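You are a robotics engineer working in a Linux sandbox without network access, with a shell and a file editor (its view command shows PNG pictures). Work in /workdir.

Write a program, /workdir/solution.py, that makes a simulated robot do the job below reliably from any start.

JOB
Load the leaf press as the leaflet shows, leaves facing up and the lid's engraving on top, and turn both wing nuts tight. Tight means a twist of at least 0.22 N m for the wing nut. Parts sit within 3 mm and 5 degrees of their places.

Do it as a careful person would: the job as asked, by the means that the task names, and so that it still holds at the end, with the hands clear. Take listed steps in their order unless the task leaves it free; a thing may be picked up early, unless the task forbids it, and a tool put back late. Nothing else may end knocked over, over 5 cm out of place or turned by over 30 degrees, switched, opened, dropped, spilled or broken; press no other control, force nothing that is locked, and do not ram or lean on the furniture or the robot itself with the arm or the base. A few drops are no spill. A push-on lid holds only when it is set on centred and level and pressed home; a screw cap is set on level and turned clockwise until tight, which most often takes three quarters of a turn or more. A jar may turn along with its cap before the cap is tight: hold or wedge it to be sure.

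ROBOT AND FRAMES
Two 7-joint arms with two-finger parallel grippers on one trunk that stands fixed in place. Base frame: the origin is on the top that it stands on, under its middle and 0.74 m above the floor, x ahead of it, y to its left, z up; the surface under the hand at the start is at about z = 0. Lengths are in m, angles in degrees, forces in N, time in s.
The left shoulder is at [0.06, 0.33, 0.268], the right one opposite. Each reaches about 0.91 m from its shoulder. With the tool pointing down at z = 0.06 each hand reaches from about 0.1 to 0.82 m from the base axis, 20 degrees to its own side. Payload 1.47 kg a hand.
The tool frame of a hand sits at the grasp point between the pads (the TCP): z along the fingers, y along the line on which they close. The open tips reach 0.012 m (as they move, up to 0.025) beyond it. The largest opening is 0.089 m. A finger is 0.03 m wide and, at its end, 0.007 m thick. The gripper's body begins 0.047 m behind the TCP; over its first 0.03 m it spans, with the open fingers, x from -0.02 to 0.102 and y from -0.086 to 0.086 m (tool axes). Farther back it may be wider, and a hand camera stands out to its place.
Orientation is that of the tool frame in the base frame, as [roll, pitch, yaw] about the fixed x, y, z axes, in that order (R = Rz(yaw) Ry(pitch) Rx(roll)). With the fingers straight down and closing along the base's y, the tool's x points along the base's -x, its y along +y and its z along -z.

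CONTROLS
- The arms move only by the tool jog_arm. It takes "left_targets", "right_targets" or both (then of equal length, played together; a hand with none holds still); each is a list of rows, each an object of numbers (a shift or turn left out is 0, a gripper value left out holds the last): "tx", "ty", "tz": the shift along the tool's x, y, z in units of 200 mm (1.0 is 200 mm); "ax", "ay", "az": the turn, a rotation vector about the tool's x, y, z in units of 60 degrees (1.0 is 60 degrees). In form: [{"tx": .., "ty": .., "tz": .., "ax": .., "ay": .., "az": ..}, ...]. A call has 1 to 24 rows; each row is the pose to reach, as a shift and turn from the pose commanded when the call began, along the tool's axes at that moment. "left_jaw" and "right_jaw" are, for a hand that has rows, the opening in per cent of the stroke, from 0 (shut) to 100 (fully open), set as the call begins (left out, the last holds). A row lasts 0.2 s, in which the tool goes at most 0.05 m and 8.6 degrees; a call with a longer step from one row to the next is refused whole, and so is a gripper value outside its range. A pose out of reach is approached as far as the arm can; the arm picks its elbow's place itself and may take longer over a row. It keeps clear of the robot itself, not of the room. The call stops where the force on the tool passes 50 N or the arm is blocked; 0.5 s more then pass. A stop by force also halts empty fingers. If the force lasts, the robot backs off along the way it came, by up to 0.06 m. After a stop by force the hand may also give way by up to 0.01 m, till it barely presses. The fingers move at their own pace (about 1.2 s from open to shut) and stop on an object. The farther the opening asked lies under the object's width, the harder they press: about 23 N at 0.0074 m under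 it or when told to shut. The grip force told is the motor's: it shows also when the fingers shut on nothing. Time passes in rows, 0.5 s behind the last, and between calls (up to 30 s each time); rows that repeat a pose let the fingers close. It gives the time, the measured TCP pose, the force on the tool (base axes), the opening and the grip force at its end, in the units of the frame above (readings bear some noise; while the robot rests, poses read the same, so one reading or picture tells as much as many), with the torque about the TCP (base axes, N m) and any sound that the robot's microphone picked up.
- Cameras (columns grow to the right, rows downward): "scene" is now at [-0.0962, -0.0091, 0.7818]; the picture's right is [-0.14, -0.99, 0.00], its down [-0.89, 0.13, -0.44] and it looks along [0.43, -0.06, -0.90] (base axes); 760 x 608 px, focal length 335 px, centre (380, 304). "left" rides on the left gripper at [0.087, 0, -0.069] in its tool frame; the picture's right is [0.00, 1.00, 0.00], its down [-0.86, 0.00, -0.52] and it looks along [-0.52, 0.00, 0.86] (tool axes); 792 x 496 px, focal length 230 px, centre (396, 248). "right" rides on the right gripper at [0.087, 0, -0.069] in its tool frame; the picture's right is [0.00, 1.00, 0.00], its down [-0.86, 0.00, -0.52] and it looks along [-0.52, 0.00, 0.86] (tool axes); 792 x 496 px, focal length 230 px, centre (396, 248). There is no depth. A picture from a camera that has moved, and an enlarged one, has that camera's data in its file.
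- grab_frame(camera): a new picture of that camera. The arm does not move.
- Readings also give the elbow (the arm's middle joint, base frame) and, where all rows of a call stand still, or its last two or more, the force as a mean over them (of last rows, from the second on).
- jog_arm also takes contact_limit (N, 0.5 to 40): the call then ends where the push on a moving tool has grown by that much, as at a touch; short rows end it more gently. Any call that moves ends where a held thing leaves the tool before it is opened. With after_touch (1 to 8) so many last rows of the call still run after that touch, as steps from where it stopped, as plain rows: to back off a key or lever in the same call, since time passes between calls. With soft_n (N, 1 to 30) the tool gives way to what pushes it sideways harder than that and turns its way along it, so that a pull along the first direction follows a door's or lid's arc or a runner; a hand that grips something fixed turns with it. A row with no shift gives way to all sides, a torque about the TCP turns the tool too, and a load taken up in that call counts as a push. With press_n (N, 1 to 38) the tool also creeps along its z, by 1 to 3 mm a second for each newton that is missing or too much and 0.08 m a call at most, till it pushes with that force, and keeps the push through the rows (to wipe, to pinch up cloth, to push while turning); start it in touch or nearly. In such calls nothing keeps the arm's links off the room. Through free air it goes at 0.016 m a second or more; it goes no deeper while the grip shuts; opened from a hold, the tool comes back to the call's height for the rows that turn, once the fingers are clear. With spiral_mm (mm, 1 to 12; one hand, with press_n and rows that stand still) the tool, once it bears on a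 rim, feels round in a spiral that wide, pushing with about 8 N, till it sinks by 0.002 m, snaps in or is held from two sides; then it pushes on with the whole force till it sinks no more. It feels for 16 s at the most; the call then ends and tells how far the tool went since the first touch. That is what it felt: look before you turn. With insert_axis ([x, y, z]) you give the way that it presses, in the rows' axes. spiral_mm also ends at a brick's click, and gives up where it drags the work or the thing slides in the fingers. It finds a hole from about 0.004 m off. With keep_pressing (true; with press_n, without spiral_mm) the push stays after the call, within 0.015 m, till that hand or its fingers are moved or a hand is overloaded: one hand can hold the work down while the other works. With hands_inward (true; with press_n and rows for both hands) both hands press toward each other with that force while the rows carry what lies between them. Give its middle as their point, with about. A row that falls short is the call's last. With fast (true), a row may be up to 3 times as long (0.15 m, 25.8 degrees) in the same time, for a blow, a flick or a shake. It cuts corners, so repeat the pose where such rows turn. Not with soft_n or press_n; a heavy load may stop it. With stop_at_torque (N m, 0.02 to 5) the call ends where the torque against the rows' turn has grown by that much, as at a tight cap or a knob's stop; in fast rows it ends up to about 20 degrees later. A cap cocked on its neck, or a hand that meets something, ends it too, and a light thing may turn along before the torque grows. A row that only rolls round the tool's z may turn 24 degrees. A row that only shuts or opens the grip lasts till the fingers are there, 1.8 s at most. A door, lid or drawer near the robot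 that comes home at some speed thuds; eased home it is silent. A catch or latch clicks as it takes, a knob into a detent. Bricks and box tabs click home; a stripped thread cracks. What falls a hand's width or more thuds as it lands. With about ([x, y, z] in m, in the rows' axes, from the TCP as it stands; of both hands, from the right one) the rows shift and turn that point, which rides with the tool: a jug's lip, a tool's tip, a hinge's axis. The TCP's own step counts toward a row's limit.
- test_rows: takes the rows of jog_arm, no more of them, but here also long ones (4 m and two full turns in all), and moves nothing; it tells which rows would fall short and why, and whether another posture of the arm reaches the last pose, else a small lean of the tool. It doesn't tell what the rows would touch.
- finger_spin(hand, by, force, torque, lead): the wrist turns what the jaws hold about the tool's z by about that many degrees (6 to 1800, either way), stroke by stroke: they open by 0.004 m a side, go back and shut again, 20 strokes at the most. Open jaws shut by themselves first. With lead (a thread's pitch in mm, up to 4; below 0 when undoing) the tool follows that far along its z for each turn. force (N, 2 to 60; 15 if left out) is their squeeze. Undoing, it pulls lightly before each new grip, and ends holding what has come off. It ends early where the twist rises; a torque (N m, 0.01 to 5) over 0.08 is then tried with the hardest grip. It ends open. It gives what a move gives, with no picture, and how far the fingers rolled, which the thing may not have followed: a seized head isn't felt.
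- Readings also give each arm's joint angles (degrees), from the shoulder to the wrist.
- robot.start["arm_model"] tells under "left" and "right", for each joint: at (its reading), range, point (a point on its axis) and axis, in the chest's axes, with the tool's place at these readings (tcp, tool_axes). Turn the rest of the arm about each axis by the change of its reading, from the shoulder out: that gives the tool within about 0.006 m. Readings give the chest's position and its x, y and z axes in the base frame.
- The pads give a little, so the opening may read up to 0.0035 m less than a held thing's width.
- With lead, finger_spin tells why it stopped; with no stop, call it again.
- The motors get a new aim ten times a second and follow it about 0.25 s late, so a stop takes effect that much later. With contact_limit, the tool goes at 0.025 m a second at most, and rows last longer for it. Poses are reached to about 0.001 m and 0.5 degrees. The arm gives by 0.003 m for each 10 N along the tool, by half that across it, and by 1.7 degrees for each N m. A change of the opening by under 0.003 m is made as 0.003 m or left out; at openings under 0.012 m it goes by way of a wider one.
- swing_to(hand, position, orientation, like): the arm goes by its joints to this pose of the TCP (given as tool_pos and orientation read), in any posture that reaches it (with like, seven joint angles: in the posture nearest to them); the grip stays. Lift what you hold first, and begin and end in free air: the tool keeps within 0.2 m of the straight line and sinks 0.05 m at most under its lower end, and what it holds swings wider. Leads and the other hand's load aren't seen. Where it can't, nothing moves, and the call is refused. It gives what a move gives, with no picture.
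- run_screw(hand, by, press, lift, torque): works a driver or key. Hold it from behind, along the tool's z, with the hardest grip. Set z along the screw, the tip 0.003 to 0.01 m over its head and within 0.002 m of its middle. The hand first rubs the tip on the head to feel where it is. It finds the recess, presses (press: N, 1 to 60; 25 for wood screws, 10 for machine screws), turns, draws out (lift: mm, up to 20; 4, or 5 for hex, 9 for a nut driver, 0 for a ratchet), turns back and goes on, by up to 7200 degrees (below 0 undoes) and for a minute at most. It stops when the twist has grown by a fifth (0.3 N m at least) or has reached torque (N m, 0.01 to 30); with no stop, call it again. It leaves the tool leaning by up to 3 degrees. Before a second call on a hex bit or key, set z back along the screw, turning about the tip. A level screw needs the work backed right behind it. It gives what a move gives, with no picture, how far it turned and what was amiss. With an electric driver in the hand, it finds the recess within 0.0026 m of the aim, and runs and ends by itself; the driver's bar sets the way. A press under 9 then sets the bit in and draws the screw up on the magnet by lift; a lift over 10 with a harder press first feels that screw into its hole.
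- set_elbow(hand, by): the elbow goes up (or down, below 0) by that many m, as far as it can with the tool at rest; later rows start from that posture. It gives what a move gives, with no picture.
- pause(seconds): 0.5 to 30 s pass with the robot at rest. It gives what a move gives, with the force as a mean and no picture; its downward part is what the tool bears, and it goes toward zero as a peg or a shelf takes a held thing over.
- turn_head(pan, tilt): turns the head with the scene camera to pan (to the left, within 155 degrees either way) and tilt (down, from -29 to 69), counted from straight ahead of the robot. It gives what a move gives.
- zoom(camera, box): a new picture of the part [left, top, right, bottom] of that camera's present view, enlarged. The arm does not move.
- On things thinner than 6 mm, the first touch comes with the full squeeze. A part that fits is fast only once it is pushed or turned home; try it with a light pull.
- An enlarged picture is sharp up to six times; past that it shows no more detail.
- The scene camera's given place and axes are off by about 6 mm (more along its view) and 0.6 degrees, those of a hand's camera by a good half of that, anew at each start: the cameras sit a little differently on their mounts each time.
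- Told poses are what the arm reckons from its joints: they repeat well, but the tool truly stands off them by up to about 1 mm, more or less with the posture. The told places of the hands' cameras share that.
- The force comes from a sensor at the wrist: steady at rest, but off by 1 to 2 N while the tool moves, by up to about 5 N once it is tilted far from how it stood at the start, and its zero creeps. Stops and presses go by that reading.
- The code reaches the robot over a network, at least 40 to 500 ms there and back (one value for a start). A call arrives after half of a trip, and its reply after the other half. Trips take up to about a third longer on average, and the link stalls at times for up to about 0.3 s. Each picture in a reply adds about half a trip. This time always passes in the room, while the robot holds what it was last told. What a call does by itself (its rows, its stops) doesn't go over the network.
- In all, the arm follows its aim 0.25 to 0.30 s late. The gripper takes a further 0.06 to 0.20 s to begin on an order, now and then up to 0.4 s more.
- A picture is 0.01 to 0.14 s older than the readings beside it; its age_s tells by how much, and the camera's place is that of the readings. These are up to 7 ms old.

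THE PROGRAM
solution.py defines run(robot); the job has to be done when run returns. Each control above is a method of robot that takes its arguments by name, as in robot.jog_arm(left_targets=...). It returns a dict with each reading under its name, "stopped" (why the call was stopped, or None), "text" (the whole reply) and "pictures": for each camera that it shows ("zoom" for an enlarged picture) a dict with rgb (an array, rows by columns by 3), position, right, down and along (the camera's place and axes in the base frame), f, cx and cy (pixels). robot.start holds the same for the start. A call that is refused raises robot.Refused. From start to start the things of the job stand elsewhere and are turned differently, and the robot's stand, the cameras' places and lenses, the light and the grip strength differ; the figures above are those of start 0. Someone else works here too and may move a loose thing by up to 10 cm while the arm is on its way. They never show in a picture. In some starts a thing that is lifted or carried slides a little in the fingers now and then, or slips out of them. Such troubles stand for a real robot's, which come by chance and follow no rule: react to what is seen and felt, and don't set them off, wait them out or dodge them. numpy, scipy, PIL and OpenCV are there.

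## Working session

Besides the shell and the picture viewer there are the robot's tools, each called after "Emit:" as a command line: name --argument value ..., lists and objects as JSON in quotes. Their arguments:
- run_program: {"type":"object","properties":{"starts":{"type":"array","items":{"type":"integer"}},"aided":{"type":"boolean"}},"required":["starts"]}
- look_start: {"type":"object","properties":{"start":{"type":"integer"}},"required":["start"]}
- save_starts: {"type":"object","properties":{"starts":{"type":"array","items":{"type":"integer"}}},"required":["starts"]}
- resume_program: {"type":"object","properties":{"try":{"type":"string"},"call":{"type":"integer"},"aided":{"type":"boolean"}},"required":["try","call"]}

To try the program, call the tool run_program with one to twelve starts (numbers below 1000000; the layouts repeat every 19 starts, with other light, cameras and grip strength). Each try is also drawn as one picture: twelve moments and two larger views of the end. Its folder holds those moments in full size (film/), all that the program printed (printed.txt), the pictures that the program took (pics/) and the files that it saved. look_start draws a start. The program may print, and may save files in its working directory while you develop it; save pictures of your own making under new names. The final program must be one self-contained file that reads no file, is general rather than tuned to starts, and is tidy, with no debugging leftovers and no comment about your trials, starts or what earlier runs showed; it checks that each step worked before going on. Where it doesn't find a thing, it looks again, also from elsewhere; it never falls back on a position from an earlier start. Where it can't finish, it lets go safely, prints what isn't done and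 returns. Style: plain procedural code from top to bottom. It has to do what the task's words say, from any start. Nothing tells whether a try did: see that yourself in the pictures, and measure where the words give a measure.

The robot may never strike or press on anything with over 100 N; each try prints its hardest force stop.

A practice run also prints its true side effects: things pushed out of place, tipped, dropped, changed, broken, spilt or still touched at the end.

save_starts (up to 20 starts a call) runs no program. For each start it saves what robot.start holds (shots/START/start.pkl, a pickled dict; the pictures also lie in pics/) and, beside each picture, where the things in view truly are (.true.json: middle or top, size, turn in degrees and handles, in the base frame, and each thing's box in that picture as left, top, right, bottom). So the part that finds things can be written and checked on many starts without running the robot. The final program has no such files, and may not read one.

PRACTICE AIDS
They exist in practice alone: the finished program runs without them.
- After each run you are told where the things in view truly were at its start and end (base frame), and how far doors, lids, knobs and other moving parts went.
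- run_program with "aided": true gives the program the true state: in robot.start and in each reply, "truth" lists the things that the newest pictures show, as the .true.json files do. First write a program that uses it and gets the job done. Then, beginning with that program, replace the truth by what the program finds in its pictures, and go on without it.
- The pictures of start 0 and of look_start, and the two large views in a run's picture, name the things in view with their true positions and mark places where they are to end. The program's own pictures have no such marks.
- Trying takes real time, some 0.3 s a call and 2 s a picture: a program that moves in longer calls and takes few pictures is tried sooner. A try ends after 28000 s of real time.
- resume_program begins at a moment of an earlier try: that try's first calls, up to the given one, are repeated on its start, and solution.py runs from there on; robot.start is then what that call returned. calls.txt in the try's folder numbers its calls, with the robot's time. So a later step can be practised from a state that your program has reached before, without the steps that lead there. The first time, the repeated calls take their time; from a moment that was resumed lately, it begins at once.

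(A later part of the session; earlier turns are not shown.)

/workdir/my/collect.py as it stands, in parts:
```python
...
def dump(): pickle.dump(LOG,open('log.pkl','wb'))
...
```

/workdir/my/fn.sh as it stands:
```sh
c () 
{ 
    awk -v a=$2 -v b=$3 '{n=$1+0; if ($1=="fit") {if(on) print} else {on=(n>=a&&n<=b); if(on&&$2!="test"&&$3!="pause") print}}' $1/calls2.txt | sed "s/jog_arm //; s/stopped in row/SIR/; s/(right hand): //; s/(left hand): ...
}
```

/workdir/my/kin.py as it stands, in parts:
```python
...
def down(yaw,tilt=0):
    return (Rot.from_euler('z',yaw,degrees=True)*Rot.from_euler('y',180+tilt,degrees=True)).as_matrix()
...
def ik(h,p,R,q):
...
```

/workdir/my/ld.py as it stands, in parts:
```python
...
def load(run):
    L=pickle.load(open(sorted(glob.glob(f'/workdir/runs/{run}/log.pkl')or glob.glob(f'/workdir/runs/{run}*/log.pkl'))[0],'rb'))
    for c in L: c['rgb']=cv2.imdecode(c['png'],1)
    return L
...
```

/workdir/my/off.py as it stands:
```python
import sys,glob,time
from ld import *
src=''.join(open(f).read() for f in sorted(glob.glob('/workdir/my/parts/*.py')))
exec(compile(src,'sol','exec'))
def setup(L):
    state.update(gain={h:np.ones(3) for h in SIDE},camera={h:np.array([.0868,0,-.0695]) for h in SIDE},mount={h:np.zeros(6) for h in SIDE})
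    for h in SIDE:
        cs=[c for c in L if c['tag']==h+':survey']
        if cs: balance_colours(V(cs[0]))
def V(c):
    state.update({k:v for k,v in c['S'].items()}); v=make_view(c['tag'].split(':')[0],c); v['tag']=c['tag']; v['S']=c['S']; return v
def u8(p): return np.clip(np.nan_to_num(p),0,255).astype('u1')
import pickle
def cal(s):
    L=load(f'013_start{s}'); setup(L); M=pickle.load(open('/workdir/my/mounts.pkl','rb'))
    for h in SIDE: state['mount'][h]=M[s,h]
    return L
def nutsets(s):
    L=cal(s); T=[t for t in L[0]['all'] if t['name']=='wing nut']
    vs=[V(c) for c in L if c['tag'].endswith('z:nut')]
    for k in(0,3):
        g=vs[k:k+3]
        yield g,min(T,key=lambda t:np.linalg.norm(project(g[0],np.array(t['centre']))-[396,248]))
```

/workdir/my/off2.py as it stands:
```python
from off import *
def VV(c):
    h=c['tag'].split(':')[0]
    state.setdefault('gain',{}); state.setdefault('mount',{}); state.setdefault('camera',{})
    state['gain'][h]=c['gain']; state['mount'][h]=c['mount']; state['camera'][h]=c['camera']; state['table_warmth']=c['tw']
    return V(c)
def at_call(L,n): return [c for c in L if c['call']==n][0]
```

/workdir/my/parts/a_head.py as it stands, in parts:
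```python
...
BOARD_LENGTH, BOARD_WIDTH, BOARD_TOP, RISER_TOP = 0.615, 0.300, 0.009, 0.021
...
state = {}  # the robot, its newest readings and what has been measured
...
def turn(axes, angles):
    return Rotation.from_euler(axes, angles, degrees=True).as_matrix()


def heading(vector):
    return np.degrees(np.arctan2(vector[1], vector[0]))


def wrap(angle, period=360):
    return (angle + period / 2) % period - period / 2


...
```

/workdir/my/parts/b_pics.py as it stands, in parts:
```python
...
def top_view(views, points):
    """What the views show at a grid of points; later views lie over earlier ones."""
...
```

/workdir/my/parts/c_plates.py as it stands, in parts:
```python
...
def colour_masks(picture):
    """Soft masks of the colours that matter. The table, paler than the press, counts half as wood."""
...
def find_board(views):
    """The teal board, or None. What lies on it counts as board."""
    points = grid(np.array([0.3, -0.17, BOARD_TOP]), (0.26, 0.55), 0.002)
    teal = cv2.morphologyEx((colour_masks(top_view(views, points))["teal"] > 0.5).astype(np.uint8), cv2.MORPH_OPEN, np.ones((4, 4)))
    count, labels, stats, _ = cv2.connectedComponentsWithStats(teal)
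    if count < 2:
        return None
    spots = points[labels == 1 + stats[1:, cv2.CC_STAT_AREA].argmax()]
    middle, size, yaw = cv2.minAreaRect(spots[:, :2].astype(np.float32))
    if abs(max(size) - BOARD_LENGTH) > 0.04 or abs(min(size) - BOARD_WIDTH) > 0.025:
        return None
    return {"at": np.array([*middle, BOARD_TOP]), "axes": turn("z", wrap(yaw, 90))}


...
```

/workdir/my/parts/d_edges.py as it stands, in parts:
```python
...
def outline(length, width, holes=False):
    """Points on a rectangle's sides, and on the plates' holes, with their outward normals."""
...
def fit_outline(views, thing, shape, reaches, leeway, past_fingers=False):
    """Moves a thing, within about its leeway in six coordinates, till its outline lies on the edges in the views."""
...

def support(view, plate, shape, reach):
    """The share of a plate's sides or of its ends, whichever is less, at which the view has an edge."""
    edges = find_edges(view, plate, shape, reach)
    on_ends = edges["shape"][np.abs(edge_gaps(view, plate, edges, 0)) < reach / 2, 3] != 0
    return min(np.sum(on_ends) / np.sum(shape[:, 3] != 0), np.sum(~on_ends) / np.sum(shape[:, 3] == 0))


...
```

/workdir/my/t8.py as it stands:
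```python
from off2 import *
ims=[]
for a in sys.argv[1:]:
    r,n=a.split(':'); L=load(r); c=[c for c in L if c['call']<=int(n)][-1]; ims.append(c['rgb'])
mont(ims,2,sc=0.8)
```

```bash
cd /workdir/runs; . ../my/fn.sh; c 017_start8 546 566 | cut -c1-170; echo; c 017_start0 700 726 | cut -c1-190; echo; c 017_start2 555 564 | cut -c1-170;  c 017_start2 583 590 | cut -c1-170; c 017_start2 629 637 | cut -c1-170; c 017_start1 690 698 | cut -c1-170
```

```text
548 804.7 left n7 {'left_jaw': 52} [353.1,-148.1,129.3] [-179.9,0.3,-63.1] F[0.0,0.7,0.4] T0.01 o0.0468 g0.1 J[84,26,-29,103,15,55,-14]  
549 806.7 left n2 {cl: 6} [352.5,-147.8,94.2] [179.8,-0.2,-63.6] F[-0.1,0.5,0.1] T0.02 o0.0468 g0.1 J[84,29,-29,105,18,50,-17]  
550 809.6 left n11 {cl: 3} [352.7,-148.0,85.9] [179.9,-0.2,-63.6] F[-0.2,0.3,0.9] T0.02 o0.0468 g0.0 J[84,30,-28,105,18,49,-17] SIR 11 force
551 811.0 left n4 {} [352.6,-147.9,88.9] [179.8,-0.2,-63.6] F[0.0,0.4,0.2] T0.02 o0.0468 g0.0 J[84,30,-29,105,18,50,-17]  
552 812.9 left n1 {'left_jaw': 0} [352.6,-147.9,88.9] [179.8,-0.2,-63.6] F[0.0,0.5,0.4] T0.02 o0.0357 g20.8 J[84,30,-29,105,18,50,-17]  
554 814.3 left n4 {} [352.2,-148.0,130.0] [179.8,-0.2,-63.6] F[0.0,0.6,0.2] T0.01 o0.0357 g19.9 J[84,26,-30,103,15,55,-15]  
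555 815.7 left n4 {} [335.3,-115.4,129.8] [-179.8,-0.3,-60.0] F[0.0,0.3,0.2] T0.01 o0.0357 g20.7 J[87,19,-31,113,12,51,-10]  
556 819.5 left n13 {} [335.8,-115.4,130.0] [-179.5,-69.7,-60.4] F[-0.4,0.8,0.1] T0.05 o0.0357 g20.1 J[34,35,24,150,0,-71,-15]  
557 821.4 left n1 {cl: 6} [335.3,-115.4,98.0] [179.6,-70.0,-59.5] F[-0.3,0.8,0.0] T0.03 o0.0357 g20.4 J[35,42,23,147,-2,-76,-16]  
558 824.2 left n15 {cl: 3} [335.6,-115.4,90.4] [179.5,-70.0,-59.5] F[-0.3,0.6,0.6] T0.04 o0.0357 g20.9 J[35,44,22,146,-2,-77,-16] SIR 11 force
559 825.2 left n2 {} [335.6,-115.4,90.5] [179.5,-70.0,-59.5] F[-0.3,0.5,0.7] T0.06 o0.0357 g20.5 J[35,44,22,146,-2,-77,-16]  
560 826.3 left n1 {'left_jaw': 52} [335.5,-115.5,91.6] [179.5,-70.0,-59.5] F[-0.4,0.6,0.3] T0.06 o0.0468 g0.0 J[35,44,22,146,-2,-77,-16]  
561 827.5 left n3 {} [321.1,-91.2,101.4] [179.5,-70.0,-59.5] F[-0.2,0.6,0.2] T0.02 o0.0468 g0.0 J[34,41,23,152,-2,-80,-16]  
562 828.7 left n3 {} [320.6,-90.5,141.1] [179.5,-70.0,-59.5] F[-0.3,0.5,-0.1] T0.04 o0.0468 g0.0 J[33,31,25,156,-1,-74,-13]  
564 832.6 left n13 {} [301.0,-54.5,250.9] [-179.9,-0.1,-59.8] F[-0.2,0.6,0.3] T0.02 o0.0468 g0.0 J[87,-4,-29,118,-2,66,0]  

700 1021.6 left n5 {} [348.1,-180.9,114.1] [-179.9,0.3,29.2] F[-0.2,0.2,0.5] T-0.01 o0.0031 g20.3 J[102,42,-53,95,37,62,67]  
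701 1023.2 left n5 {} [348.4,-180.6,114.0] [-179.8,-0.4,29.7] F[0.1,0.1,-0.1] T-0.01 o0.0031 g20.4 J[102,42,-53,95,37,62,68]  
702 1024.9 left n5 {} [349.1,-180.6,112.7] [-179.9,0.3,29.7] F[-0.4,0.1,0.9] T-0.01 o0.0031 g20.5 J[102,42,-53,95,37,62,67]  
703 1026.5 left n5 {} [348.6,-180.4,113.6] [179.8,-0.1,29.2] F[-0.4,0.0,0.5] T-0.01 o0.0031 g20.2 J[102,42,-53,95,37,62,67]  
705 1029.5 left n9 {cl: 3} [349.1,-180.2,110.2] [179.8,0.0,29.2] F[0.4,0.1,1.3] T-0.02 o0.0031 g20.5 J[102,42,-53,96,37,62,67] SIR 6 force
706 1030.7 left n3 {} [348.1,-179.9,113.1] [179.8,0.0,29.3] F[-0.7,0.7,-1.6] T0.01 o0.0031 g21.2 J[102,42,-53,96,37,62,67]  
708 1033.1 left n3 {} [349.2,-180.8,111.0] [179.7,0.0,29.3] F[-0.1,-1.7,0.0] T0.01 o0.0031 g20.7 J[102,42,-53,95,37,62,67]  
709 1034.5 left n4 {'press_n': 18} [350.2,-181.3,110.1] [179.5,0.1,29.3] F[-6.3,5.3,19.2] T0.03 o0.0031 g20.7 J[102,42,-52,96,37,61,67]  
710 1040.0 left n24 {'press_n': 18,'stop_at_torque': 0.35} [349.4,-183.2,108.6] [179.6,0.2,-150.7] F[-5.2,3.6,18.3] T0.04 o0.0031 g20.3 J[71,31,-13,96,8,55,-95]  
711 1041.8 left n1 {'left_jaw': 51} [349.1,-183.0,108.7] [179.6,0.3,-150.7] F[0.0,-0.1,0.8] T-0.01 o0.046 g0.0 J[71,31,-12,96,7,55,-95]  
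712 1045.5 left n15 {} [349.6,-177.4,98.4] [179.7,0.4,-60.9] F[0.0,0.1,0.4] T-0.01 o0.046 g0.1 J[84,34,-29,97,20,55,-13]  
713 1046.7 left n3 {} [349.1,-181.4,110.6] [-179.9,0.1,-60.5] F[0.2,0.1,0.4] T-0.01 o0.046 g0.1 J[85,33,-29,96,19,56,-12]  
714 1048.2 left n1 {'left_jaw': 36} [349.5,-181.3,110.7] [-179.9,0.1,-60.4] F[-0.2,0.1,0.8] T-0.01 o0.0343 g16.4 J[85,33,-29,96,19,56,-12]  
715 1049.4 left n1 {'left_jaw': 51} [349.5,-181.3,110.7] [-179.9,0.1,-60.4] F[-0.2,0.2,0.9] T-0.01 o0.0455 g0.0 J[85,33,-29,96,19,56,-12]  
716 1051.4 left n7 {} [349.0,-180.3,110.3] [179.9,-0.1,29.1] F[-0.2,-0.5,0.3] T-0.01 o0.0455 g0.0 J[96,38,-44,96,30,59,71]  
717 1053.3 left n1 {'left_jaw': 0} [348.7,-181.2,110.9] [179.8,0.0,29.1] F[-0.1,-2.1,0.9] T0.03 o0.0031 g20.5 J[96,38,-44,96,30,59,71]  
718 1054.7 left n4 {'press_n': 18} [349.4,-181.7,110.6] [179.8,0.1,29.2] F[-5.5,5.9,18.1] T0.02 o0.0031 g20.5 J[96,38,-44,96,30,59,71]  
719 1060.2 left n24 {'press_n': 18,'stop_at_torque': 0.35} [350.0,-182.9,108.5] [-179.8,0.2,-150.8] F[-3.9,3.2,16.9] T0.03 o0.0031 g20.4 J[65,30,-5,97,3,53,-92]  
720 1062.0 left n1 {'left_jaw': 51} [349.8,-182.7,108.6] [-179.9,0.3,-150.8] F[0.0,-0.3,0.5] T-0.01 o0.046 g0.0 J[65,30,-5,97,3,54,-92]  
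721 1065.7 left n15 {} [348.4,-179.4,99.3] [180.0,0.2,-61.0] F[-0.3,0.3,0.7] T-0.01 o0.046 g0.0 J[77,32,-20,98,13,53,-9]  
722 1066.9 left n3 {} [348.3,-181.3,110.3] [180.0,0.2,-61.0] F[-0.3,0.2,0.6] T-0.01 o0.046 g0.1 J[77,31,-20,97,12,55,-8]  
723 1069.0 left n1 {'left_jaw': 36} [348.5,-182.6,113.1] [-179.7,0.3,-60.9] F[0.7,0.4,1.1] T0.0 o0.0328 g0.9 J[78,31,-20,96,12,56,-8] SIR 1 the held thing left the tool; the c
724 1070.2 left n1 {'left_jaw': 51} [348.5,-182.6,113.1] [-179.7,0.3,-60.9] F[-0.1,-0.4,0.6] T-0.01 o0.0455 g0.0 J[78,31,-20,96,12,56,-8]  
725 1071.1 left n1 {'left_jaw': 51} [348.5,-182.6,113.1] [-179.7,0.3,-60.9] F[0.1,-0.2,0.6] T-0.01 o0.0455 g0.0 J[78,31,-20,96,12,56,-8]  
726 1072.3 left n3 {} [348.4,-182.8,143.7] [-179.7,0.3,-60.9] F[-0.6,0.0,0.8] T-0.01 o0.0455 g0.1 J[78,29,-20,94,11,59,-7]  

555 785.4 swing_to left n0 {} [299.9,420.0,340.1] [-179.9,0.1,-89.8] F[-0.5,0.5,0.0] T0.01 o0.0335 g0.0 J[-18,-44,-1,135,-1,89,-109]  
557 790.6 right n23 {'right_jaw': 44} [476.6,-59.7,130.2] [179.9,0.0,150.4] F[0.5,0.6,0.7] T0.02 o0.0392 g0.1 J[-18,19,54,119,-20,51,-103]  
558 794.9 right n3 {cl: 6} [476.3,-59.6,41.0] [179.9,-0.1,149.9] F[0.5,0.7,0.7] T0.01 o0.0392 g0.1 J[-10,30,44,121,-32,41,-95]  
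559 797.7 right n10 {cl: 3} [476.7,-59.2,32.9] [180.0,-0.1,149.9] F[0.1,0.8,1.2] T0.01 o0.0392 g0.3 J[-9,31,43,121,-33,40,-94] SIR 10 force
560 799.1 right n4 {} [476.5,-59.1,35.0] [179.9,-0.1,149.9] F[0.3,0.8,0.6] T0.01 o0.0392 g0.0 J[-9,31,43,121,-33,40,-94]  
561 800.7 right n1 {'right_jaw': 0} [476.9,-59.3,36.3] [180.0,-0.1,149.9] F[-0.8,-0.6,4.4] T0.01 o0.0 g22.1 J[-9,31,44,121,-33,41,-94]  
562 802.5 right n1 {'right_jaw': 44} [477.0,-59.5,36.3] [179.9,-0.1,149.9] F[0.2,0.7,0.5] T0.01 o0.04 g0.0 J[-9,31,44,121,-32,41,-94]  
563 803.3 right n1 {'right_jaw': 44} [477.0,-59.3,36.4] [179.9,-0.1,149.9] F[0.4,0.8,0.5] T0.01 o0.04 g0.0 J[-9,31,44,121,-32,41,-94]  
564 804.9 right n5 {} [476.1,-59.0,128.5] [179.9,-0.1,149.9] F[0.3,0.8,0.6] T0.01 o0.04 g0.1 J[-17,19,53,119,-20,51,-103]  
583 836.6 right n13 {'right_jaw': 44} [314.8,-225.3,190.1] [179.9,0.1,127.0] F[0.7,0.4,0.7] T0.0 o0.04 g0.0 J[-13,-45,32,155,24,66,-126]  
584 839.5 right n12 {'right_jaw': 44} [483.2,-50.6,130.3] [-180.0,-0.2,141.9] F[0.0,0.8,0.3] T0.01 o0.04 g0.0 J[-17,23,55,116,-23,53,-92]  
585 843.7 right n3 {cl: 6} [483.4,-52.1,39.9] [-180.0,-0.2,141.5] F[0.1,0.8,0.7] T0.0 o0.04 g0.0 J[-10,33,45,118,-34,43,-85]  
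586 846.1 right n9 {cl: 3} [483.2,-52.1,32.8] [-179.9,-0.2,141.5] F[-0.3,0.5,3.0] T0.01 o0.04 g0.6 J[-9,34,44,118,-35,42,-84]  
587 847.5 right n1 {'right_jaw': 0} [483.5,-51.4,35.7] [179.8,0.0,141.5] F[-3.2,-1.2,9.9] T-0.01 o0.0252 g28.0 J[-10,33,44,118,-35,42,-84]  
589 848.6 right n3 {} [483.4,-52.3,48.4] [179.9,0.0,141.4] F[0.1,0.6,0.1] T0.0 o0.0 g21.7 J[-11,32,46,118,-33,43,-85] SIR 3 the held thing left the tool; the commanded po
590 850.0 right n1 {'right_jaw': 33} [483.4,-52.1,48.5] [179.9,0.0,141.4] F[0.2,0.7,0.1] T0.0 o0.0299 g0.1 J[-11,32,46,118,-33,43,-85]  
629 908.0 left n13 {'left_jaw': 51} [361.1,63.6,156.4] [-179.7,0.0,42.2] F[-0.3,0.7,0.5] T0.01 o0.0457 g0.0 J[-37,-28,74,136,32,58,58]  
630 911.2 left n13 {'left_jaw': 51} [464.0,25.9,130.2] [179.8,0.2,92.6] F[-0.1,0.6,0.4] T0.0 o0.0457 g0.2 J[-77,-41,103,114,46,63,98]  
631 915.4 left n3 {cl: 6} [463.8,24.3,40.0] [179.9,0.1,92.5] F[-0.4,0.7,0.6] T0.02 o0.0457 g0.0 J[-84,-48,115,116,56,55,93]  
632 918.0 left n10 {cl: 3} [464.1,24.2,32.7] [180.0,0.1,92.5] F[-0.5,0.7,1.0] T0.02 o0.0457 g0.3 J[-84,-49,116,116,57,55,93] SIR 10 force
633 919.4 left n4 {} [463.8,24.2,35.3] [180.0,0.1,92.5] F[-0.4,0.7,0.0] T0.01 o0.0457 g0.1 J[-84,-49,115,116,56,55,93]  
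634 920.8 left n1 {'left_jaw': 0} [465.8,23.4,41.2] [-180.0,0.4,92.5] F[-1.4,0.4,10.0] T0.02 o0.0223 g28.0 J[-84,-48,115,116,56,55,93]  
635 922.5 left n1 {'left_jaw': 51} [465.6,23.0,41.4] [-179.8,0.6,92.4] F[-0.2,0.4,-0.2] T0.01 o0.0461 g0.0 J[-84,-48,115,116,56,56,93]  
636 923.3 left n1 {'left_jaw': 51} [465.6,23.0,41.5] [-179.8,0.6,92.4] F[-0.4,0.7,0.2] T0.02 o0.0461 g0.1 J[-84,-48,115,116,56,56,93]  
637 924.9 left n5 {} [464.0,23.6,124.2] [-179.8,0.1,92.4] F[-0.5,0.7,0.2] T0.0 o0.0461 g0.0 J[-78,-42,104,114,47,64,98]  
691 1103.5 left n15 {'left_jaw': 51} [399.1,-170.0,130.2] [-180.0,0.0,-134.9] F[0.2,-0.2,1.2] T0.0 o0.046 g0.0 J[15,46,56,89,-40,68,-56]  
692 1107.7 left n3 {cl: 6} [398.2,-170.2,39.5] [179.9,0.0,-134.9] F[0.2,-0.1,1.4] T0.01 o0.046 g0.1 J[18,52,50,92,-45,58,-53]  
693 1110.4 left n10 {cl: 3} [398.6,-170.7,32.5] [-180.0,0.0,-134.8] F[0.3,-0.2,1.7] T0.01 o0.046 g0.2 J[18,53,49,91,-46,58,-53] SIR 10 force
694 1111.9 left n4 {} [398.7,-170.7,35.4] [-180.0,0.0,-134.8] F[0.1,0.0,1.0] T0.0 o0.046 g0.1 J[18,53,49,91,-46,58,-53]  
695 1113.6 left n1 {'left_jaw': 0} [401.3,-173.9,41.5] [-179.1,-0.1,-134.8] F[2.5,-2.5,8.1] T-0.03 o0.0132 g28.4 J[18,52,50,91,-46,58,-53]  
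696 1115.4 left n1 {'left_jaw': 51} [401.1,-173.9,41.6] [-179.1,-0.1,-134.8] F[0.1,0.1,1.2] T0.0 o0.046 g0.0 J[18,52,50,91,-46,58,-53]  
697 1116.3 left n1 {'left_jaw': 51} [401.2,-173.9,41.6] [-179.1,-0.1,-134.8] F[0.2,0.0,1.2] T0.0 o0.046 g0.0 J[18,52,50,91,-46,58,-53]  
698 1118.0 left n5 {} [398.9,-171.1,123.8] [180.0,0.0,-134.8] F[0.3,-0.2,1.1] T-0.01 o0.046 g0.1 J[16,45,54,89,-39,66,-56]  
```

```bash
cd /workdir; ls shots | head -30; python - <<'E'
import json,glob
import numpy as np
for s in range(19):
    fs=glob.glob(f'shots/{s}/**/*.true.json',recursive=True)
    seen={}
    for f in fs:
        d=json.load(open(f))
        d=d if isinstance(d,list) else d.get('things',d)
        for t in d:
            if t['name']=='wing nut': seen[tuple(np.round(t.get('centre',t.get('middle')),3))]=t
    print(s,[(k,t.get('tilt'),t.get('yaw'),t.get('foot_top_z')) for k,t in seen.items()])
E
```

```text
0
1
10
11
12
13
14
15
16
17
18
2
3
4
5
6
7
8
9
0 [((np.float64(0.345), np.float64(-0.117), np.float64(0.016)), 90, -36.0, [0.009, 0.023]), ((np.float64(0.128), np.float64(-0.04), np.float64(0.007)), 90, 7.0, [0.0, 0.014])]
1 [((np.float64(0.395), np.float64(-0.166), np.float64(0.016)), 90, 127.0, [0.009, 0.023]), ((np.float64(0.181), np.float64(-0.278), np.float64(0.016)), 90, -25.0, [0.009, 0.023])]
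2 [((np.float64(0.466), np.float64(0.015), np.float64(0.016)), 90, -177.0, [0.009, 0.023]), ((np.float64(0.483), np.float64(-0.061), np.float64(0.008)), 95, 15.0, [-0.005, 0.021])]
3 [((np.float64(0.244), np.float64(-0.162), np.float64(0.016)), 90, -142.0, [0.009, 0.023]), ((np.float64(0.134), np.float64(-0.031), np.float64(0.007)), 90, -32.0, [0.0, 0.014])]
4 [((np.float64(0.383), np.float64(-0.002), np.float64(0.016)), 90, -31.0, [0.009, 0.023]), ((np.float64(0.134), np.float64(-0.095), np.float64(0.007)), 90, -85.0, [0.0, 0.014])]
5 [((np.float64(0.255), np.float64(-0.117), np.float64(0.016)), 90, 113.0, [0.009, 0.023]), ((np.float64(0.474), np.float64(-0.167), np.float64(0.008)), 85, -172.0, [-0.006, 0.022])]
6 [((np.float64(0.139), np.float64(0.055), np.float64(0.007)), 90, 40.0, [0.0, 0.014]), ((np.float64(0.153), np.float64(-0.031), np.float64(0.007)), 90, 9.0, [0.0, 0.014])]
7 [((np.float64(0.135), np.float64(-0.036), np.float64(0.007)), 90, -167.0, [0.0, 0.014]), ((np.float64(0.16), np.float64(0.125), np.float64(0.007)), 90, -78.0, [0.0, 0.014])]
8 [((np.float64(0.168), np.float64(-0.214), np.float64(0.01)), 112, -30.0, [-0.005, 0.024]), ((np.float64(0.467), np.float64(-0.165), np.float64(0.015)), 117, -115.0, [0.004, 0.025])]
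9 [((np.float64(0.151), np.float64(0.045), np.float64(0.007)), 90, -4.0, [0.0, 0.014]), ((np.float64(0.486), np.float64(-0.114), np.float64(0.007)), 128, 118.0, [-0.004, 0.018])]
10 [((np.float64(0.412), np.float64(-0.004), np.float64(0.016)), 90, -61.0, [0.009, 0.023]), ((np.float64(0.297), np.float64(0.002), np.float64(0.016)), 90, 46.0, [0.009, 0.023])]
11 [((np.float64(0.132), np.float64(-0.001), np.float64(0.007)), 90, 121.0, [0.0, 0.014]), ((np.float64(0.45), np.float64(-0.02), np.float64(0.016)), 90, 95.0, [0.009, 0.023])]
12 [((np.float64(0.148), np.float64(-0.063), np.float64(0.007)), 90, 174.0, [0.0, 0.014]), ((np.float64(0.139), np.float64(-0.161), np.float64(0.007)), 90, -35.0, [0.0, 0.014])]
13 [((np.float64(0.154), np.float64(-0.022), np.float64(0.007)), 90, 114.0, [0.0, 0.014]), ((np.float64(0.152), np.float64(-0.272), np.float64(0.007)), 90, -108.0, [0.0, 0.014])]
14 [((np.float64(0.465), np.float64(-0.164), np.float64(0.016)), 90, 49.0, [0.009, 0.023]), ((np.float64(0.171), np.float64(-0.306), np.float64(0.008)), 138, -69.0, [-0.003, 0.02])]
15 [((np.float64(0.375), np.float64(-0.015), np.float64(0.016)), 90, -20.0, [0.009, 0.023]), ((np.float64(0.365), np.float64(-0.049), np.float64(0.016)), 90, 178.0, [0.009, 0.023])]
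16 [((np.float64(0.491), np.float64(-0.195), np.float64(0.006)), 117, 70.0, [-0.005, 0.016]), ((np.float64(0.392), np.float64(-0.108), np.float64(0.016)), 90, 24.0, [0.009, 0.023])]
17 [((np.float64(0.144), np.float64(-0.451), np.float64(0.007)), 90, 143.0, [0.0, 0.014]), ((np.float64(0.143), np.float64(-0.515), np.float64(0.007)), 90, -31.0, [0.0, 0.014])]
18 [((np.float64(0.309), np.float64(-0.26), np.float64(0.016)), 90, -66.0, [0.009, 0.023]), ((np.float64(0.109), np.float64(-0.231), np.float64(0.007)), 90, -140.0, [0.0, 0.014])]
```

```bash
cd /workdir/my; cat kin.py; cat tab.py; python tab.py 0 17 2>&1 | head -40; python - <<'E'
import pickle
s=pickle.load(open('/workdir/shots/0/start.pkl','rb'))
print(s['arm_model']['left'])
E
```

```text
import pickle,numpy as np
from scipy.spatial.transform import Rotation as Rot
np.set_printoptions(precision=3,suppress=True,linewidth=200)
AM=pickle.load(open('/workdir/shots/0/start.pkl','rb'))['arm_model']
def down(yaw,tilt=0):
    return (Rot.from_euler('z',yaw,degrees=True)*Rot.from_euler('y',180+tilt,degrees=True)).as_matrix()
def fk(h,q):
    m=AM[h]; R=np.eye(3); t=np.array([0,0,.268]); P=[];A=[]
    for a,p,q0,qi in zip(m['axis'],m['point'],m['at'],q):
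        a=np.array(a)/np.linalg.norm(a); p=np.array(p); P.append(R@p+t); A.append(R@a)
        Q=Rot.from_rotvec(a*np.radians(qi-q0)).as_matrix(); t=t+R@(p-Q@p); R=R@Q
    return R@m['tcp']+t, R@np.array(m['tool_axes']).T, np.array(P),np.array(A)
def ik(h,p,R,q):
    q=np.array(q,float); lo,hi=np.array(AM[h]['range']).T
    for i in range(150):
        pp,RR,P,A=fk(h,q); e=np.r_[p-pp,.2*Rot.from_matrix(R@RR.T).as_rotvec()]
        if np.linalg.norm(e)<2e-4: return q
        J=np.vstack([np.cross(A,pp-P).T,.2*A.T]); free=np.ones(7)
        for k in range(3):
            Jf=J*free; dq=np.degrees(Jf.T@np.linalg.solve(Jf@Jf.T+1e-4*np.eye(6),e)); dq*=min(1,12/abs(dq).max())
            b=(q+dq>hi-3)|(q+dq<lo+3)
            if not b.any(): break
            free[b]=0
        q=np.clip(q+dq,lo+3,hi-3)
if __name__=='__main__':
    print(fk('right',[41.3,-3.7,2.6,159.7,0.4,24.1,-46.6])[:2])
    for r in(.24,.22,.2,.18,.16,.14,.12):
        p=np.array([.06+r,-.33,.045])
        for nm,s in(('norm',[0,-10,0,160,0,30,-90]),('flip',[0,-10,0,165,170,-20,90]),('sideA',[70,-90,-85,160,-85,90,-120]),('sideB',[-70,-90,85,160,85,90,-60]),('midA',[40,-45,-50,170,-50,50,-100])):
            q=ik('right',p,down(-90),s)
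            if q is not None: print(r,nm,q.round(),'elbow',fk('right',q)[2][3],'wrist',fk('right',q)[2][5])
    for yaw in (0,45,90,135,180,-135,-90,-45):
      for s in ([0,0,0,130,0,-40,0],[0,10,0,120,80,90,0],[0,10,0,120,-80,90,0],[0,10,0,120,170,130,0],[0,10,0,120,80,90,120],[0,10,0,120,-80,90,-120],[0,10,0,120,80,90,-120],[0,10,0,120,-80,90,120]):
        q=ik('right',np.array([.32,-.1,.09]),down(yaw,-80),s)
        if q is not None: print('horiz',yaw,q.round(),'elbow',fk('right',q)[2][3],'wrist',fk('right',q)[2][5])
    print(down(0,-80))
import json,glob,pickle,sys
for s in map(int,sys.argv[1:]):
    seen={}
    for c in ['scene','left','right']:
        for t in json.load(open(f'shots/{s}/pics/000_{c}.true.json'))['things']:
            seen[(t['name'],tuple(t['centre']))]=t
    st=pickle.load(open(f'shots/{s}/start.pkl','rb'))
    print('==',s,st['left_tool_pos'],st['right_tool_pos'],st['head pan, tilt'],st['pictures']['scene']['position'], st['chest position'])
    for t in seen.values():
        if t['name'].startswith('letter'): continue
        print('  %-20s'%t['name'],t['centre'],t['yaw'],t['tilt'],t['foot_top_z'], t['size'] if s<3 else '')
Traceback (most recent call last):
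  File "/workdir/my/tab.py", line 5, in <module>
    for t in json.load(open(f'shots/{s}/pics/000_{c}.true.json'))['things']:
                       ~~~~^^^^^^^^^^^^^^^^^^^^^^^^^^^^^^^^^^^^^
FileNotFoundError: [Errno 2] No such file or directory: 'shots/0/pics/000_scene.true.json'
{'at': [27.89, 6.35, 10.86, 96.41, -1.21, 77.36, -141.03], 'range': [[-175.0, 175.0], [-116.0, 118.0], [-175.0, 175.0], [-3.0, 181.0], [-175.0, 175.0], [-95.0, 178.0], [-175.0, 175.0]], 'point': [[0.06, 0.33, 0.0], [0.06, 0.33, 0.0], [0.0886, 0.3148, 0.2912], [0.1293, 0.2821, 0.2855], [0.4034, 0.0627, 0.2861], [0.4034, 0.0627, 0.2861], [0.4625, 0.0149, 0.1891]], 'axis': [[0.0, 0.0, -1.0], [0.4678, 0.8838, 0.0], [-0.0978, 0.0517, -0.9939], [0.6249, 0.7805, -0.0208], [-0.7588, 0.6134, 0.219], [0.6286, 0.7777, -0.0003], [0.0003, 0.0001, 1.0]], 'slides': [False, False, False, False, False, False, False], 'tcp': [0.4625, 0.0149, 0.0393], 'tool_axes': [[-1.0, -0.0004, 0.0003], [-0.0004, 1.0, -0.0001], [-0.0003, -0.0001, -1.0]]}
```

```bash
cd /workdir; python - <<'E'
import json,glob,pickle,sys
import numpy as np
B={}
for s in range(19):
    seen={}
    for c in ['scene','left','right']:
        for t in json.load(open(f'shots/{s}/pics/000_{c}.true.json'))['things']:
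            seen[(t['name'],tuple(t['centre']))]=t
    b=[t for t in seen.values() if t['name']=='press base']; w=[t for t in seen.values() if 'washer' in t['name']]
    bd=[t for t in seen.values() if 'board' in t['name'] or 'tray' in t['name']]
    print(s,[(t['name'],t['centre'],t['yaw']) for t in bd+b])
    if s==0: print({t['name'] for t in seen.values()})
    B[s]=(bd[0]['centre'] if bd else None)
pickle.dump(B,open('my/boards.pkl','wb'))
E
```

```text
0 [('teal project board', [0.325, -0.113, 0.011], -89.0), ('press base', [0.406, -0.109, 0.041], 90.0)]
{'red leaf blotter', 'letter n block', 'felt pad', 'teal project board', 'letter o block', 'yellow leaf blotter', 'green leaf blotter', 'steel washer', 'letter y block', 'press lid', 'leaf press leaflet', 'press base', 'wing nut'}
1 [('teal project board', [0.312, -0.189, 0.011], -90.0), ('press base', [0.322, -0.189, 0.041], -90.0)]
2 [('teal project board', [0.325, -0.075, 0.011], -90.0), ('press base', [0.117, -0.138, 0.032], 80.0)]
3 [('teal project board', [0.308, -0.228, 0.011], -88.0), ('press base', [0.392, -0.175, 0.041], 168.0)]
4 [('teal project board', [0.345, -0.089, 0.011], -90.0), ('press base', [0.409, -0.11, 0.041], -173.0)]
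5 [('teal project board', [0.312, -0.207, 0.011], -97.0), ('press base', [0.321, -0.209, 0.041], -97.0)]
6 [('teal project board', [0.325, -0.075, 0.011], -90.0), ('press base', [0.374, -0.071, 0.041], 28.0)]
7 [('teal project board', [0.325, -0.075, 0.011], -90.0), ('press base', [0.408, -0.125, 0.041], 164.0)]
8 [('teal project board', [0.322, -0.131, 0.011], -86.0), ('press base', [0.363, -0.124, 0.041], -98.0)]
9 [('teal project board', [0.325, -0.125, 0.011], -90.0), ('press base', [0.361, -0.146, 0.041], 178.0)]
10 [('teal project board', [0.332, -0.083, 0.011], -92.0), ('press base', [0.391, -0.127, 0.041], 156.0)]
11 [('teal project board', [0.321, -0.092, 0.011], -89.0), ('press base', [0.354, -0.076, 0.041], 75.0)]
12 [('teal project board', [0.334, -0.097, 0.011], -90.0), ('press base', [0.404, -0.135, 0.041], -22.0)]
13 [('teal project board', [0.334, -0.114, 0.011], -90.0), ('press base', [0.401, -0.124, 0.041], 46.0)]
14 [('teal project board', [0.329, -0.107, 0.011], -90.0), ('press base', [0.339, -0.107, 0.041], -90.0)]
15 [('teal project board', [0.316, -0.109, 0.011], -96.0), ('press base', [0.376, -0.162, 0.041], -172.0)]
16 [('teal project board', [0.325, -0.075, 0.011], -90.0), ('press base', [0.121, -0.133, 0.032], 85.0)]
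17 [('teal project board', [0.347, -0.283, 0.011], -89.0), ('press base', [0.4, -0.261, 0.041], -45.0)]
18 [('teal project board', [0.281, -0.176, 0.011], -91.0), ('press base', [0.349, -0.153, 0.041], 152.0)]
```

```bash
cd /workdir/runs; ls 017_start8/film; grep -n "" 017_start8/calls.txt | sed -n '556,560p' | cut -c1-200
```

```text
00_0s.png
01_54s.png
02_102s.png
03_202s.png
04_320s.png
05_491s.png
06_675s.png
07_833s.png
08_1027s.png
09_1407s.png
10_1732s.png
11_2079s.png
556:556 819.5 s jog_arm
557:557 821.4 s jog_arm
558:558 824.2 s jog_arm
559:559 825.2 s jog_arm
560:560 826.3 s jog_arm
```

```bash
cd /workdir/my; cat > t20.py <<'E'
from kin import *
for lid in ((.345,-.075),(.32,-.11),(.30,-.176),(.35,-.153),(.406,-.109),(.33,-.228),(.367,-.283)):
  print('lid',lid,'r',np.hypot(lid[0]-.06,lid[1]-.33).round(2))
  for yaw in (105,120,135,150):
    out=[]
    b=np.degrees(np.arctan2(lid[1]-.33,lid[0]-.06))
    q=ik('left',np.array([*lid,.13]),down(yaw),[-b,25,0,110,0,50,0])
    for tilt in list(range(0,70,5))+[70,75,80,84,88,92]:
        if q is None: break
        z=np.interp(tilt,[0,60,70],[.13,.13,.088])
        p=np.array([*lid,z])+down(yaw)[:,0]*0.02
        q=ik('left',p,down(yaw,tilt),q+[0,0,0,0,.5,0,0])
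        if tilt in(70,80,88) : out.append((tilt,None if q is None else q.round().astype(int).tolist()))
    print('  ',yaw,out)
E
python t20.py
```

```text
lid (0.345, -0.075) r 0.5
   105 [(70, [33, 16, 13, 144, 145, 51, -171]), (80, [49, 21, -6, 147, 147, 71, -171]), (88, [57, 28, -15, 148, 149, 87, -171])]
   120 [(70, [-2, 65, 55, 149, -4, -73, -53]), (80, [0, 73, 49, 145, -20, -82, -54]), (88, [2, 79, 45, 140, -31, -86, -54])]
   135 [(70, [44, 15, 15, 146, -163, 52, 170]), (80, [42, 20, 18, 150, -165, 71, 171]), (88, [42, 27, 18, 151, -167, 86, 171])]
   150 [(70, [81, 17, -15, 143, -137, 51, 168]), (80, [72, 22, -3, 145, -138, 69, 172]), (88, [60, 28, 11, 146, -140, 86, 172])]
lid (0.32, -0.11) r 0.51
   105 [(70, [46, 17, 7, 142, 153, 50, -172]), (80, [58, 22, -7, 145, 155, 69, -172]), (88, [63, 28, -13, 146, 157, 85, -172])]
   120 [(70, [52, 42, 8, 144, -1, -77, -6]), (80, [52, 52, 7, 139, -3, -91, -6]), (88, [14, 77, 44, 136, -23, -91, -49])]
   135 [(70, [65, 16, 0, 142, -155, 50, 171]), (80, [54, 22, 13, 146, -157, 70, 171]), (88, [53, 28, 15, 147, -159, 85, 171])]
   150 [(70, [93, 20, -22, 138, -129, 49, 167]), (80, [85, 25, -10, 140, -131, 67, 171]), (88, [71, 30, 6, 140, -133, 83, 171])]
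lid (0.3, -0.176) r 0.56
   105 [(70, [10, 64, 54, 137, -8, -59, -51]), (80, [10, 74, 51, 134, -22, -67, -51]), (88, [10, 81, 48, 129, -34, -71, -51])]
   120 [(70, [90, 47, -25, 136, 6, -67, 19]), (80, [89, 57, -23, 131, 12, -80, 20]), (88, [89, 64, -22, 125, 17, -89, 21])]
   135 [(70, [138, 86, -72, 139, -3, -44, 90]), (80, [143, 100, -69, 138, 14, -43, 92]), (88, [148, 112, -66, 136, 28, -38, 93])]
   150 [(70, [122, 38, -49, 125, -116, 32, 170]), (80, [111, 36, -33, 127, -119, 53, 171]), (88, [100, 37, -18, 127, -122, 70, 172])]
lid (0.35, -0.153) r 0.56
   105 [(70, [-9, 80, 68, 138, -2, -50, -77]), (80, [-13, 93, 65, 136, -20, -51, -79]), (88, [-16, 103, 63, 133, -35, -48, -79])]
   120 [(70, [51, 44, 8, 135, -1, -69, -6]), (80, [51, 54, 8, 130, -3, -82, -6]), (88, [52, 61, 7, 124, -5, -92, -7])]
   135 [(70, [121, 70, -60, 137, 8, -53, 61]), (80, [123, 81, -57, 134, 24, -58, 62]), (88, [123, 90, -55, 130, 38, -60, 61])]
   150 [(70, [100, 29, -32, 127, -128, 40, 169]), (80, [86, 30, -14, 130, -131, 61, 169]), (88, [82, 35, -8, 130, -133, 74, 172])]
lid (0.406, -0.109) r 0.56
   105 [(70, [-26, 96, 80, 138, 17, -40, -111]), (80, [-32, 110, 76, 138, 3, -36, -115]), (88, [-35, 114, 68, 136, -23, -31, -99])]
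   120 [(70, [4, 58, 47, 137, -8, -63, -41]), (80, [5, 67, 44, 133, -20, -72, -42]), (88, [6, 74, 41, 128, -29, -79, -42])]
   135 [(70, [89, 52, -36, 136, 8, -65, 29]), (80, [88, 61, -33, 132, 17, -77, 30]), (88, [87, 68, -32, 126, 24, -84, 31])]
   150 [(70, [128, 91, -76, 138, -10, -42, 100]), (80, [134, 105, -73, 138, 6, -38, 103]), (88, [137, 112, -67, 136, 26, -34, 95])]
lid (0.33, -0.228) r 0.62
   105 [(70, [20, 61, 46, 125, -10, -53, -41]), (80, [19, 70, 45, 121, -22, -62, -41]), (88, [19, 78, 44, 116, -32, -67, -40])]
   120 [(70, [80, 49, -15, 124, 6, -60, 11]), (80, [80, 57, -15, 119, 9, -73, 12]), (88, [79, 64, -15, 113, 12, -81, 12])]
   135 [(70, [125, 75, -62, 126, 9, -40, 65]), (80, [128, 88, -63, 123, 25, -43, 66]), (88, [131, 99, -63, 120, 40, -42, 65])]
   150 [(70, [136, 86, -78, 122, -27, -17, 115]), (80, [141, 101, -80, 122, -17, -15, 121]), (88, [144, 112, -80, 121, -11, -10, 125])]
lid (0.367, -0.283) r 0.69
   105 [(70, [25, 65, 44, 110, -10, -43, -39]), (80, [23, 74, 46, 106, -23, -52, -38]), (88, [23, 82, 47, 100, -33, -57, -37])]
   120 [(70, [72, 54, -9, 108, 5, -51, 6]), (80, [72, 61, -9, 103, 7, -64, 6]), (88, [72, 68, -9, 97, 9, -72, 6])]
   135 [(70, [113, 72, -56, 110, 13, -35, 53]), (80, [116, 85, -60, 107, 29, -39, 53]), (88, [118, 96, -62, 102, 43, -40, 52])]
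   150 [(70, [124, 83, -73, 108, -10, -12, 95]), (80, [129, 100, -79, 108, -1, -11, 102]), (88, [131, 113, -83, 107, 6, -7, 107])]
```

```bash
cd /workdir/my; cat ld.py; python t8.py 017_start0:736 017_start0:739 017_start0:742 017_start2:817; grep -n "fit_nut" ../runs/017_start8/trace.txt | head -5; grep -h "find_leaflet" ../runs/017_start*/trace.txt
```

```text
import pickle,numpy as np,cv2,glob,json
from scipy.spatial.transform import Rotation as Rot
from PIL import Image
np.set_printoptions(precision=4,suppress=True,linewidth=200)
def load(run):
    L=pickle.load(open(sorted(glob.glob(f'/workdir/runs/{run}/log.pkl')or glob.glob(f'/workdir/runs/{run}*/log.pkl'))[0],'rb'))
    for c in L: c['rgb']=cv2.imdecode(c['png'],1)
    return L
def tool(c,h):
    return np.array(c['S'][h+'_tool_pos']),Rot.from_euler('xyz',c['S'][h+'_orientation'],degrees=True).as_matrix()
def mont(ims,cols,out='/workdir/my/m.png',sc=1):
    ims=[cv2.resize(i,None,fx=sc,fy=sc,interpolation=cv2.INTER_AREA if sc<1 else cv2.INTER_CUBIC) if sc!=1 else i for i in ims]
    ims=[np.dstack([i]*3) if i.ndim==2 else i for i in ims]
    h=max(i.shape[0] for i in ims); w=max(i.shape[1] for i in ims)
    W=np.zeros((h*((len(ims)+cols-1)//cols),w*cols,3),np.uint8)
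    for k,i in enumerate(ims): W[k//cols*h:k//cols*h+i.shape[0],k%cols*w:k%cols*w+i.shape[1]]=i
    Image.fromarray(W).save(out)
18:  79  128.9   = fit_nut score 144 nut [ 466.5 -165.4   13.9] yaw -115.3 lean 111.6 | err [-0.5 -0.4] yaw -0.3 tilt 117 z [0.004, 0.025]
20:  91  140.6   = fit_nut score 63 nut [ 361.6 -365.5   25.6] yaw -172.4 lean 90.3 | err [-105.4 -200.5] yaw -57.4 tilt 117 z [0.004, 0.025]
159: 488  712.1   = fit_nut score 86 nut [ 466.3 -165.6   13. ] yaw 64.7 lean 109.8 | err [-0.7 -0.6] yaw -0.3 tilt 117 z [0.004, 0.025]
163: 518  763.2   = fit_nut score 141 nut [ 348.4 -139.3   68.1] yaw -152.5 lean 115.1 | err [-0.6 -0.3] yaw 0.5 tilt 117 z [0.058, 0.079]
167: 546  802.0   = fit_nut score 141 nut [ 348.2 -139.2   68.3] yaw -153.4 lean 114.6 | err [-0.8 -0.2] yaw 1.6 tilt 117 z [0.058, 0.079]
  60  106.0   = find_leaflet [ 0.5235 -0.1104  0.    ] -0.5 board [ 0.3275 -0.1105  0.009 ] 0.7
  61  112.9   = find_leaflet [ 0.4914 -0.1874  0.    ] 2.5 board [ 0.3134 -0.186   0.009 ] 0.6
  62  108.0   = find_leaflet [ 0.5235 -0.2806  0.    ] -0.5 board [ 0.3485 -0.2809  0.009 ] 0.5
  61  113.4   = find_leaflet [ 0.4667 -0.1745  0.    ] 0.5 board [ 0.2837 -0.1742  0.009 ] -1.2
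  61  107.0   = find_leaflet [ 0.519 -0.069  0.   ] 0.0 board [ 0.328 -0.069  0.009] 0.0
  61  108.7   = find_leaflet [ 0.5139 -0.1297  0.    ] -1.0 board [ 0.3239 -0.13    0.009 ] 3.8
```

View /workdir/my/m.png

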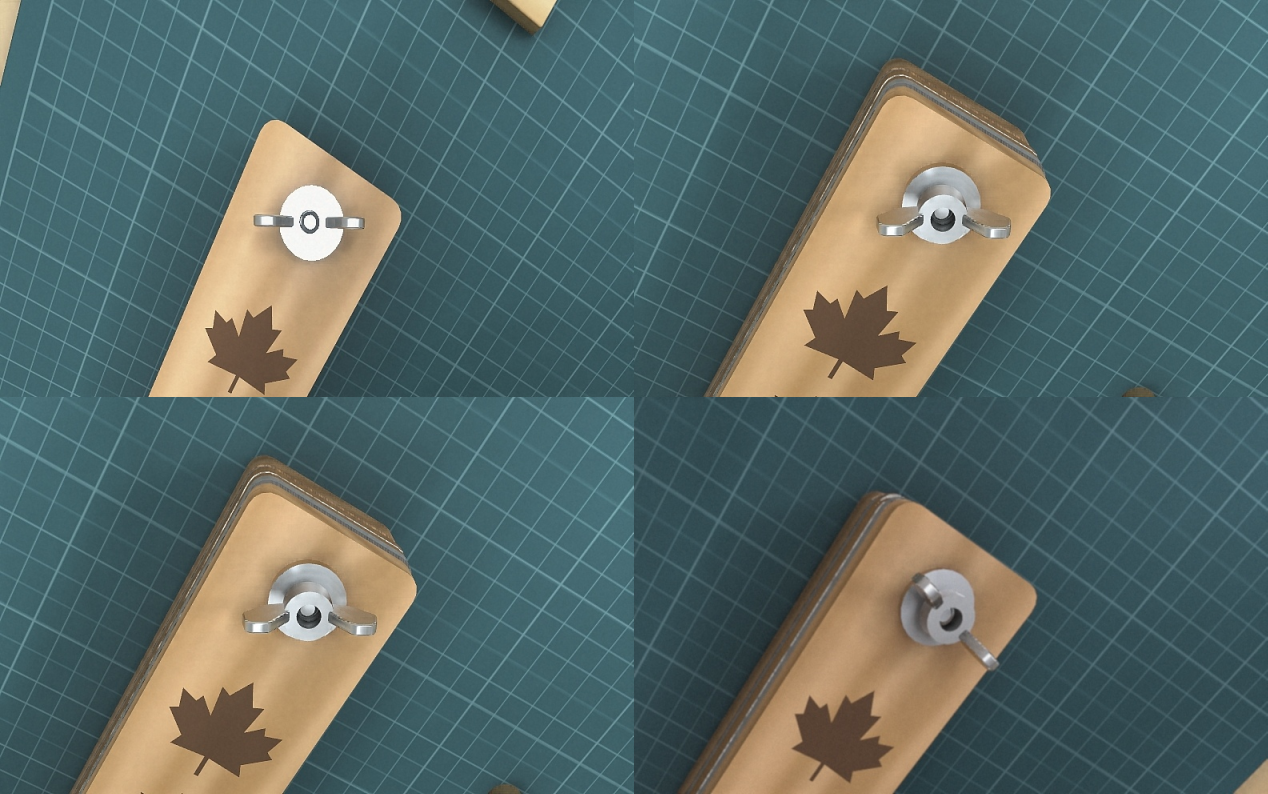

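```bash
cd /workdir/my; cp -r parts parts_017; python - <<'E'
import re
p='parts/c_plates.py'; s=open(p).read()
s=s.replace('''(colour_masks(top_view(views, points))["teal"] > 0.5).astype(np.uint8), cv2.MORPH_OPEN, np.ones((4, 4)))''','''(colour_masks(top_view(views, points))["teal"] > 0.5).astype(np.uint8), cv2.MORPH_OPEN, np.ones((5, 5)))''')
s=s.replace('''    return {"at": np.array([*middle, BOARD_TOP]), "axes": turn("z", wrap(yaw, 90))}
''','''    board = {"at": np.array([*middle, BOARD_TOP]), "axes": turn("z", wrap(yaw, 90))}
    return fit_level(views[:1], board, outline(BOARD_WIDTH, BOARD_LENGTH), (0.006, 0.004))
''')
open(p,'w').write(s)
p='parts/d_edges.py'; s=open(p).read()
s=s.replace('''def support(view,''','''def fit_level(views, thing, shape, reaches):
    return fit_outline(views, thing, shape, reaches, (0.01, 0.01, 1e-7, 1e-7, 1e-7, 0.1))


def support(view,''')
open(p,'w').write(s)
E
cat > t21.py <<'E'
from off2 import *
import pickle
for s in (0,1,2,8,17,18):
    L=load(f'017_start{s}')
    for c in L:
        if c['tag'].endswith('grab_frame') and c['position'][2]>0.4:
            v=VV(c)
            if state['table_warmth'] is None or np.all(c['gain']==1): continue
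            b=find_board([v]); T=[t for t in c['truth'] if 'board' in t['name']][0]
            print(s,c['call'],c['tag'],None if b is None else (np.round((b['at']-T['centre'])[:2]*1e3,1),round(wrap(heading(b['axes'][:,0])-T['yaw'],90),1),round(b['support'],2)))
E
python t21.py
```

```text
0 56 right:grab_frame (array([   0.5, -572.4]), np.float64(0.7), np.float64(0.58))
1 57 right:grab_frame (array([ -13.9, -548.3]), np.float64(0.6), np.float64(0.56))
1 130 right:grab_frame (array([ -12.4, -548.2]), np.float64(0.6), np.float64(0.55))
1 215 right:grab_frame (array([ -12.4, -548. ]), np.float64(0.6), np.float64(0.57))
1 441 right:grab_frame (array([ -13.6, -548.4]), np.float64(0.6), np.float64(0.85))
1 1088 right:grab_frame (array([ -13.4, -548.4]), np.float64(0.6), np.float64(0.99))
2 57 right:grab_frame (array([   0.4, -530.6]), np.float64(0.1), np.float64(0.46))
2 131 left:grab_frame (array([2.3, 3.9]), np.float64(0.0), np.float64(0.46))
2 596 right:grab_frame (array([  -0.4, -530.7]), np.float64(0.0), np.float64(0.85))
8 57 right:grab_frame (array([  -2.7, -592.1]), np.float64(3.8), np.float64(0.55))Traceback (most recent call last):
  File "/workdir/my/t21.py", line 9, in <module>
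    b=find_board([v]); T=[t for t in c['truth'] if 'board' in t['name']][0]
                         ~~~~~~~~~~~~~~~~~~~~~~~~~~~~~~~~~~~~~~~~~~~~~~~^^^
IndexError: list index out of range
```

```bash
cd /workdir/my; sed -i "s/T=\[t for t in c\['truth'\] if 'board' in t\['name'\]\]\[0\]/T=[t for cc in L for t in cc['truth'] or [] if 'teal' in t['name']][0]/" t21.py; python t21.py; python - <<'E'
from ld import *
L=load('017_start0'); print([t for t in L[0]['truth'] if 'teal' in t['name']])
E
```

```text
0 56 right:grab_frame (array([0.5, 0.6]), np.float64(-0.3), np.float64(0.58))
1 57 right:grab_frame (array([-0.9,  0.7]), np.float64(0.6), np.float64(0.56))
1 130 right:grab_frame (array([0.6, 0.8]), np.float64(0.6), np.float64(0.55))
1 215 right:grab_frame (array([0.6, 1. ]), np.float64(0.6), np.float64(0.57))
1 441 right:grab_frame (array([-0.6,  0.6]), np.float64(0.6), np.float64(0.85))
1 1088 right:grab_frame (array([-0.4,  0.6]), np.float64(0.6), np.float64(0.99))
2 57 right:grab_frame (array([0.4, 4.4]), np.float64(0.1), np.float64(0.46))
2 131 left:grab_frame (array([2.3, 3.9]), np.float64(0.0), np.float64(0.46))
2 596 right:grab_frame (array([-0.4,  4.3]), np.float64(0.0), np.float64(0.85))
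8 57 right:grab_frame (array([ 0.3, -1.1]), np.float64(-0.2), np.float64(0.55))
17 58 right:grab_frame (array([-0.5,  0.3]), np.float64(-0.5), np.float64(0.57))
17 338 right:grab_frame (array([-0.8, -0.1]), np.float64(-0.4), np.float64(0.86))
18 57 right:grab_frame (array([ 0.8, -0.7]), np.float64(-0.2), np.float64(0.54))
[{'name': 'teal project board', 'centre': [0.325, -0.113, 0.011], 'size': [0.615, 0.3, 0.021], 'yaw': -89.0, 'tilt': 0, 'foot_top_z': [0.0, 0.021]}]
```

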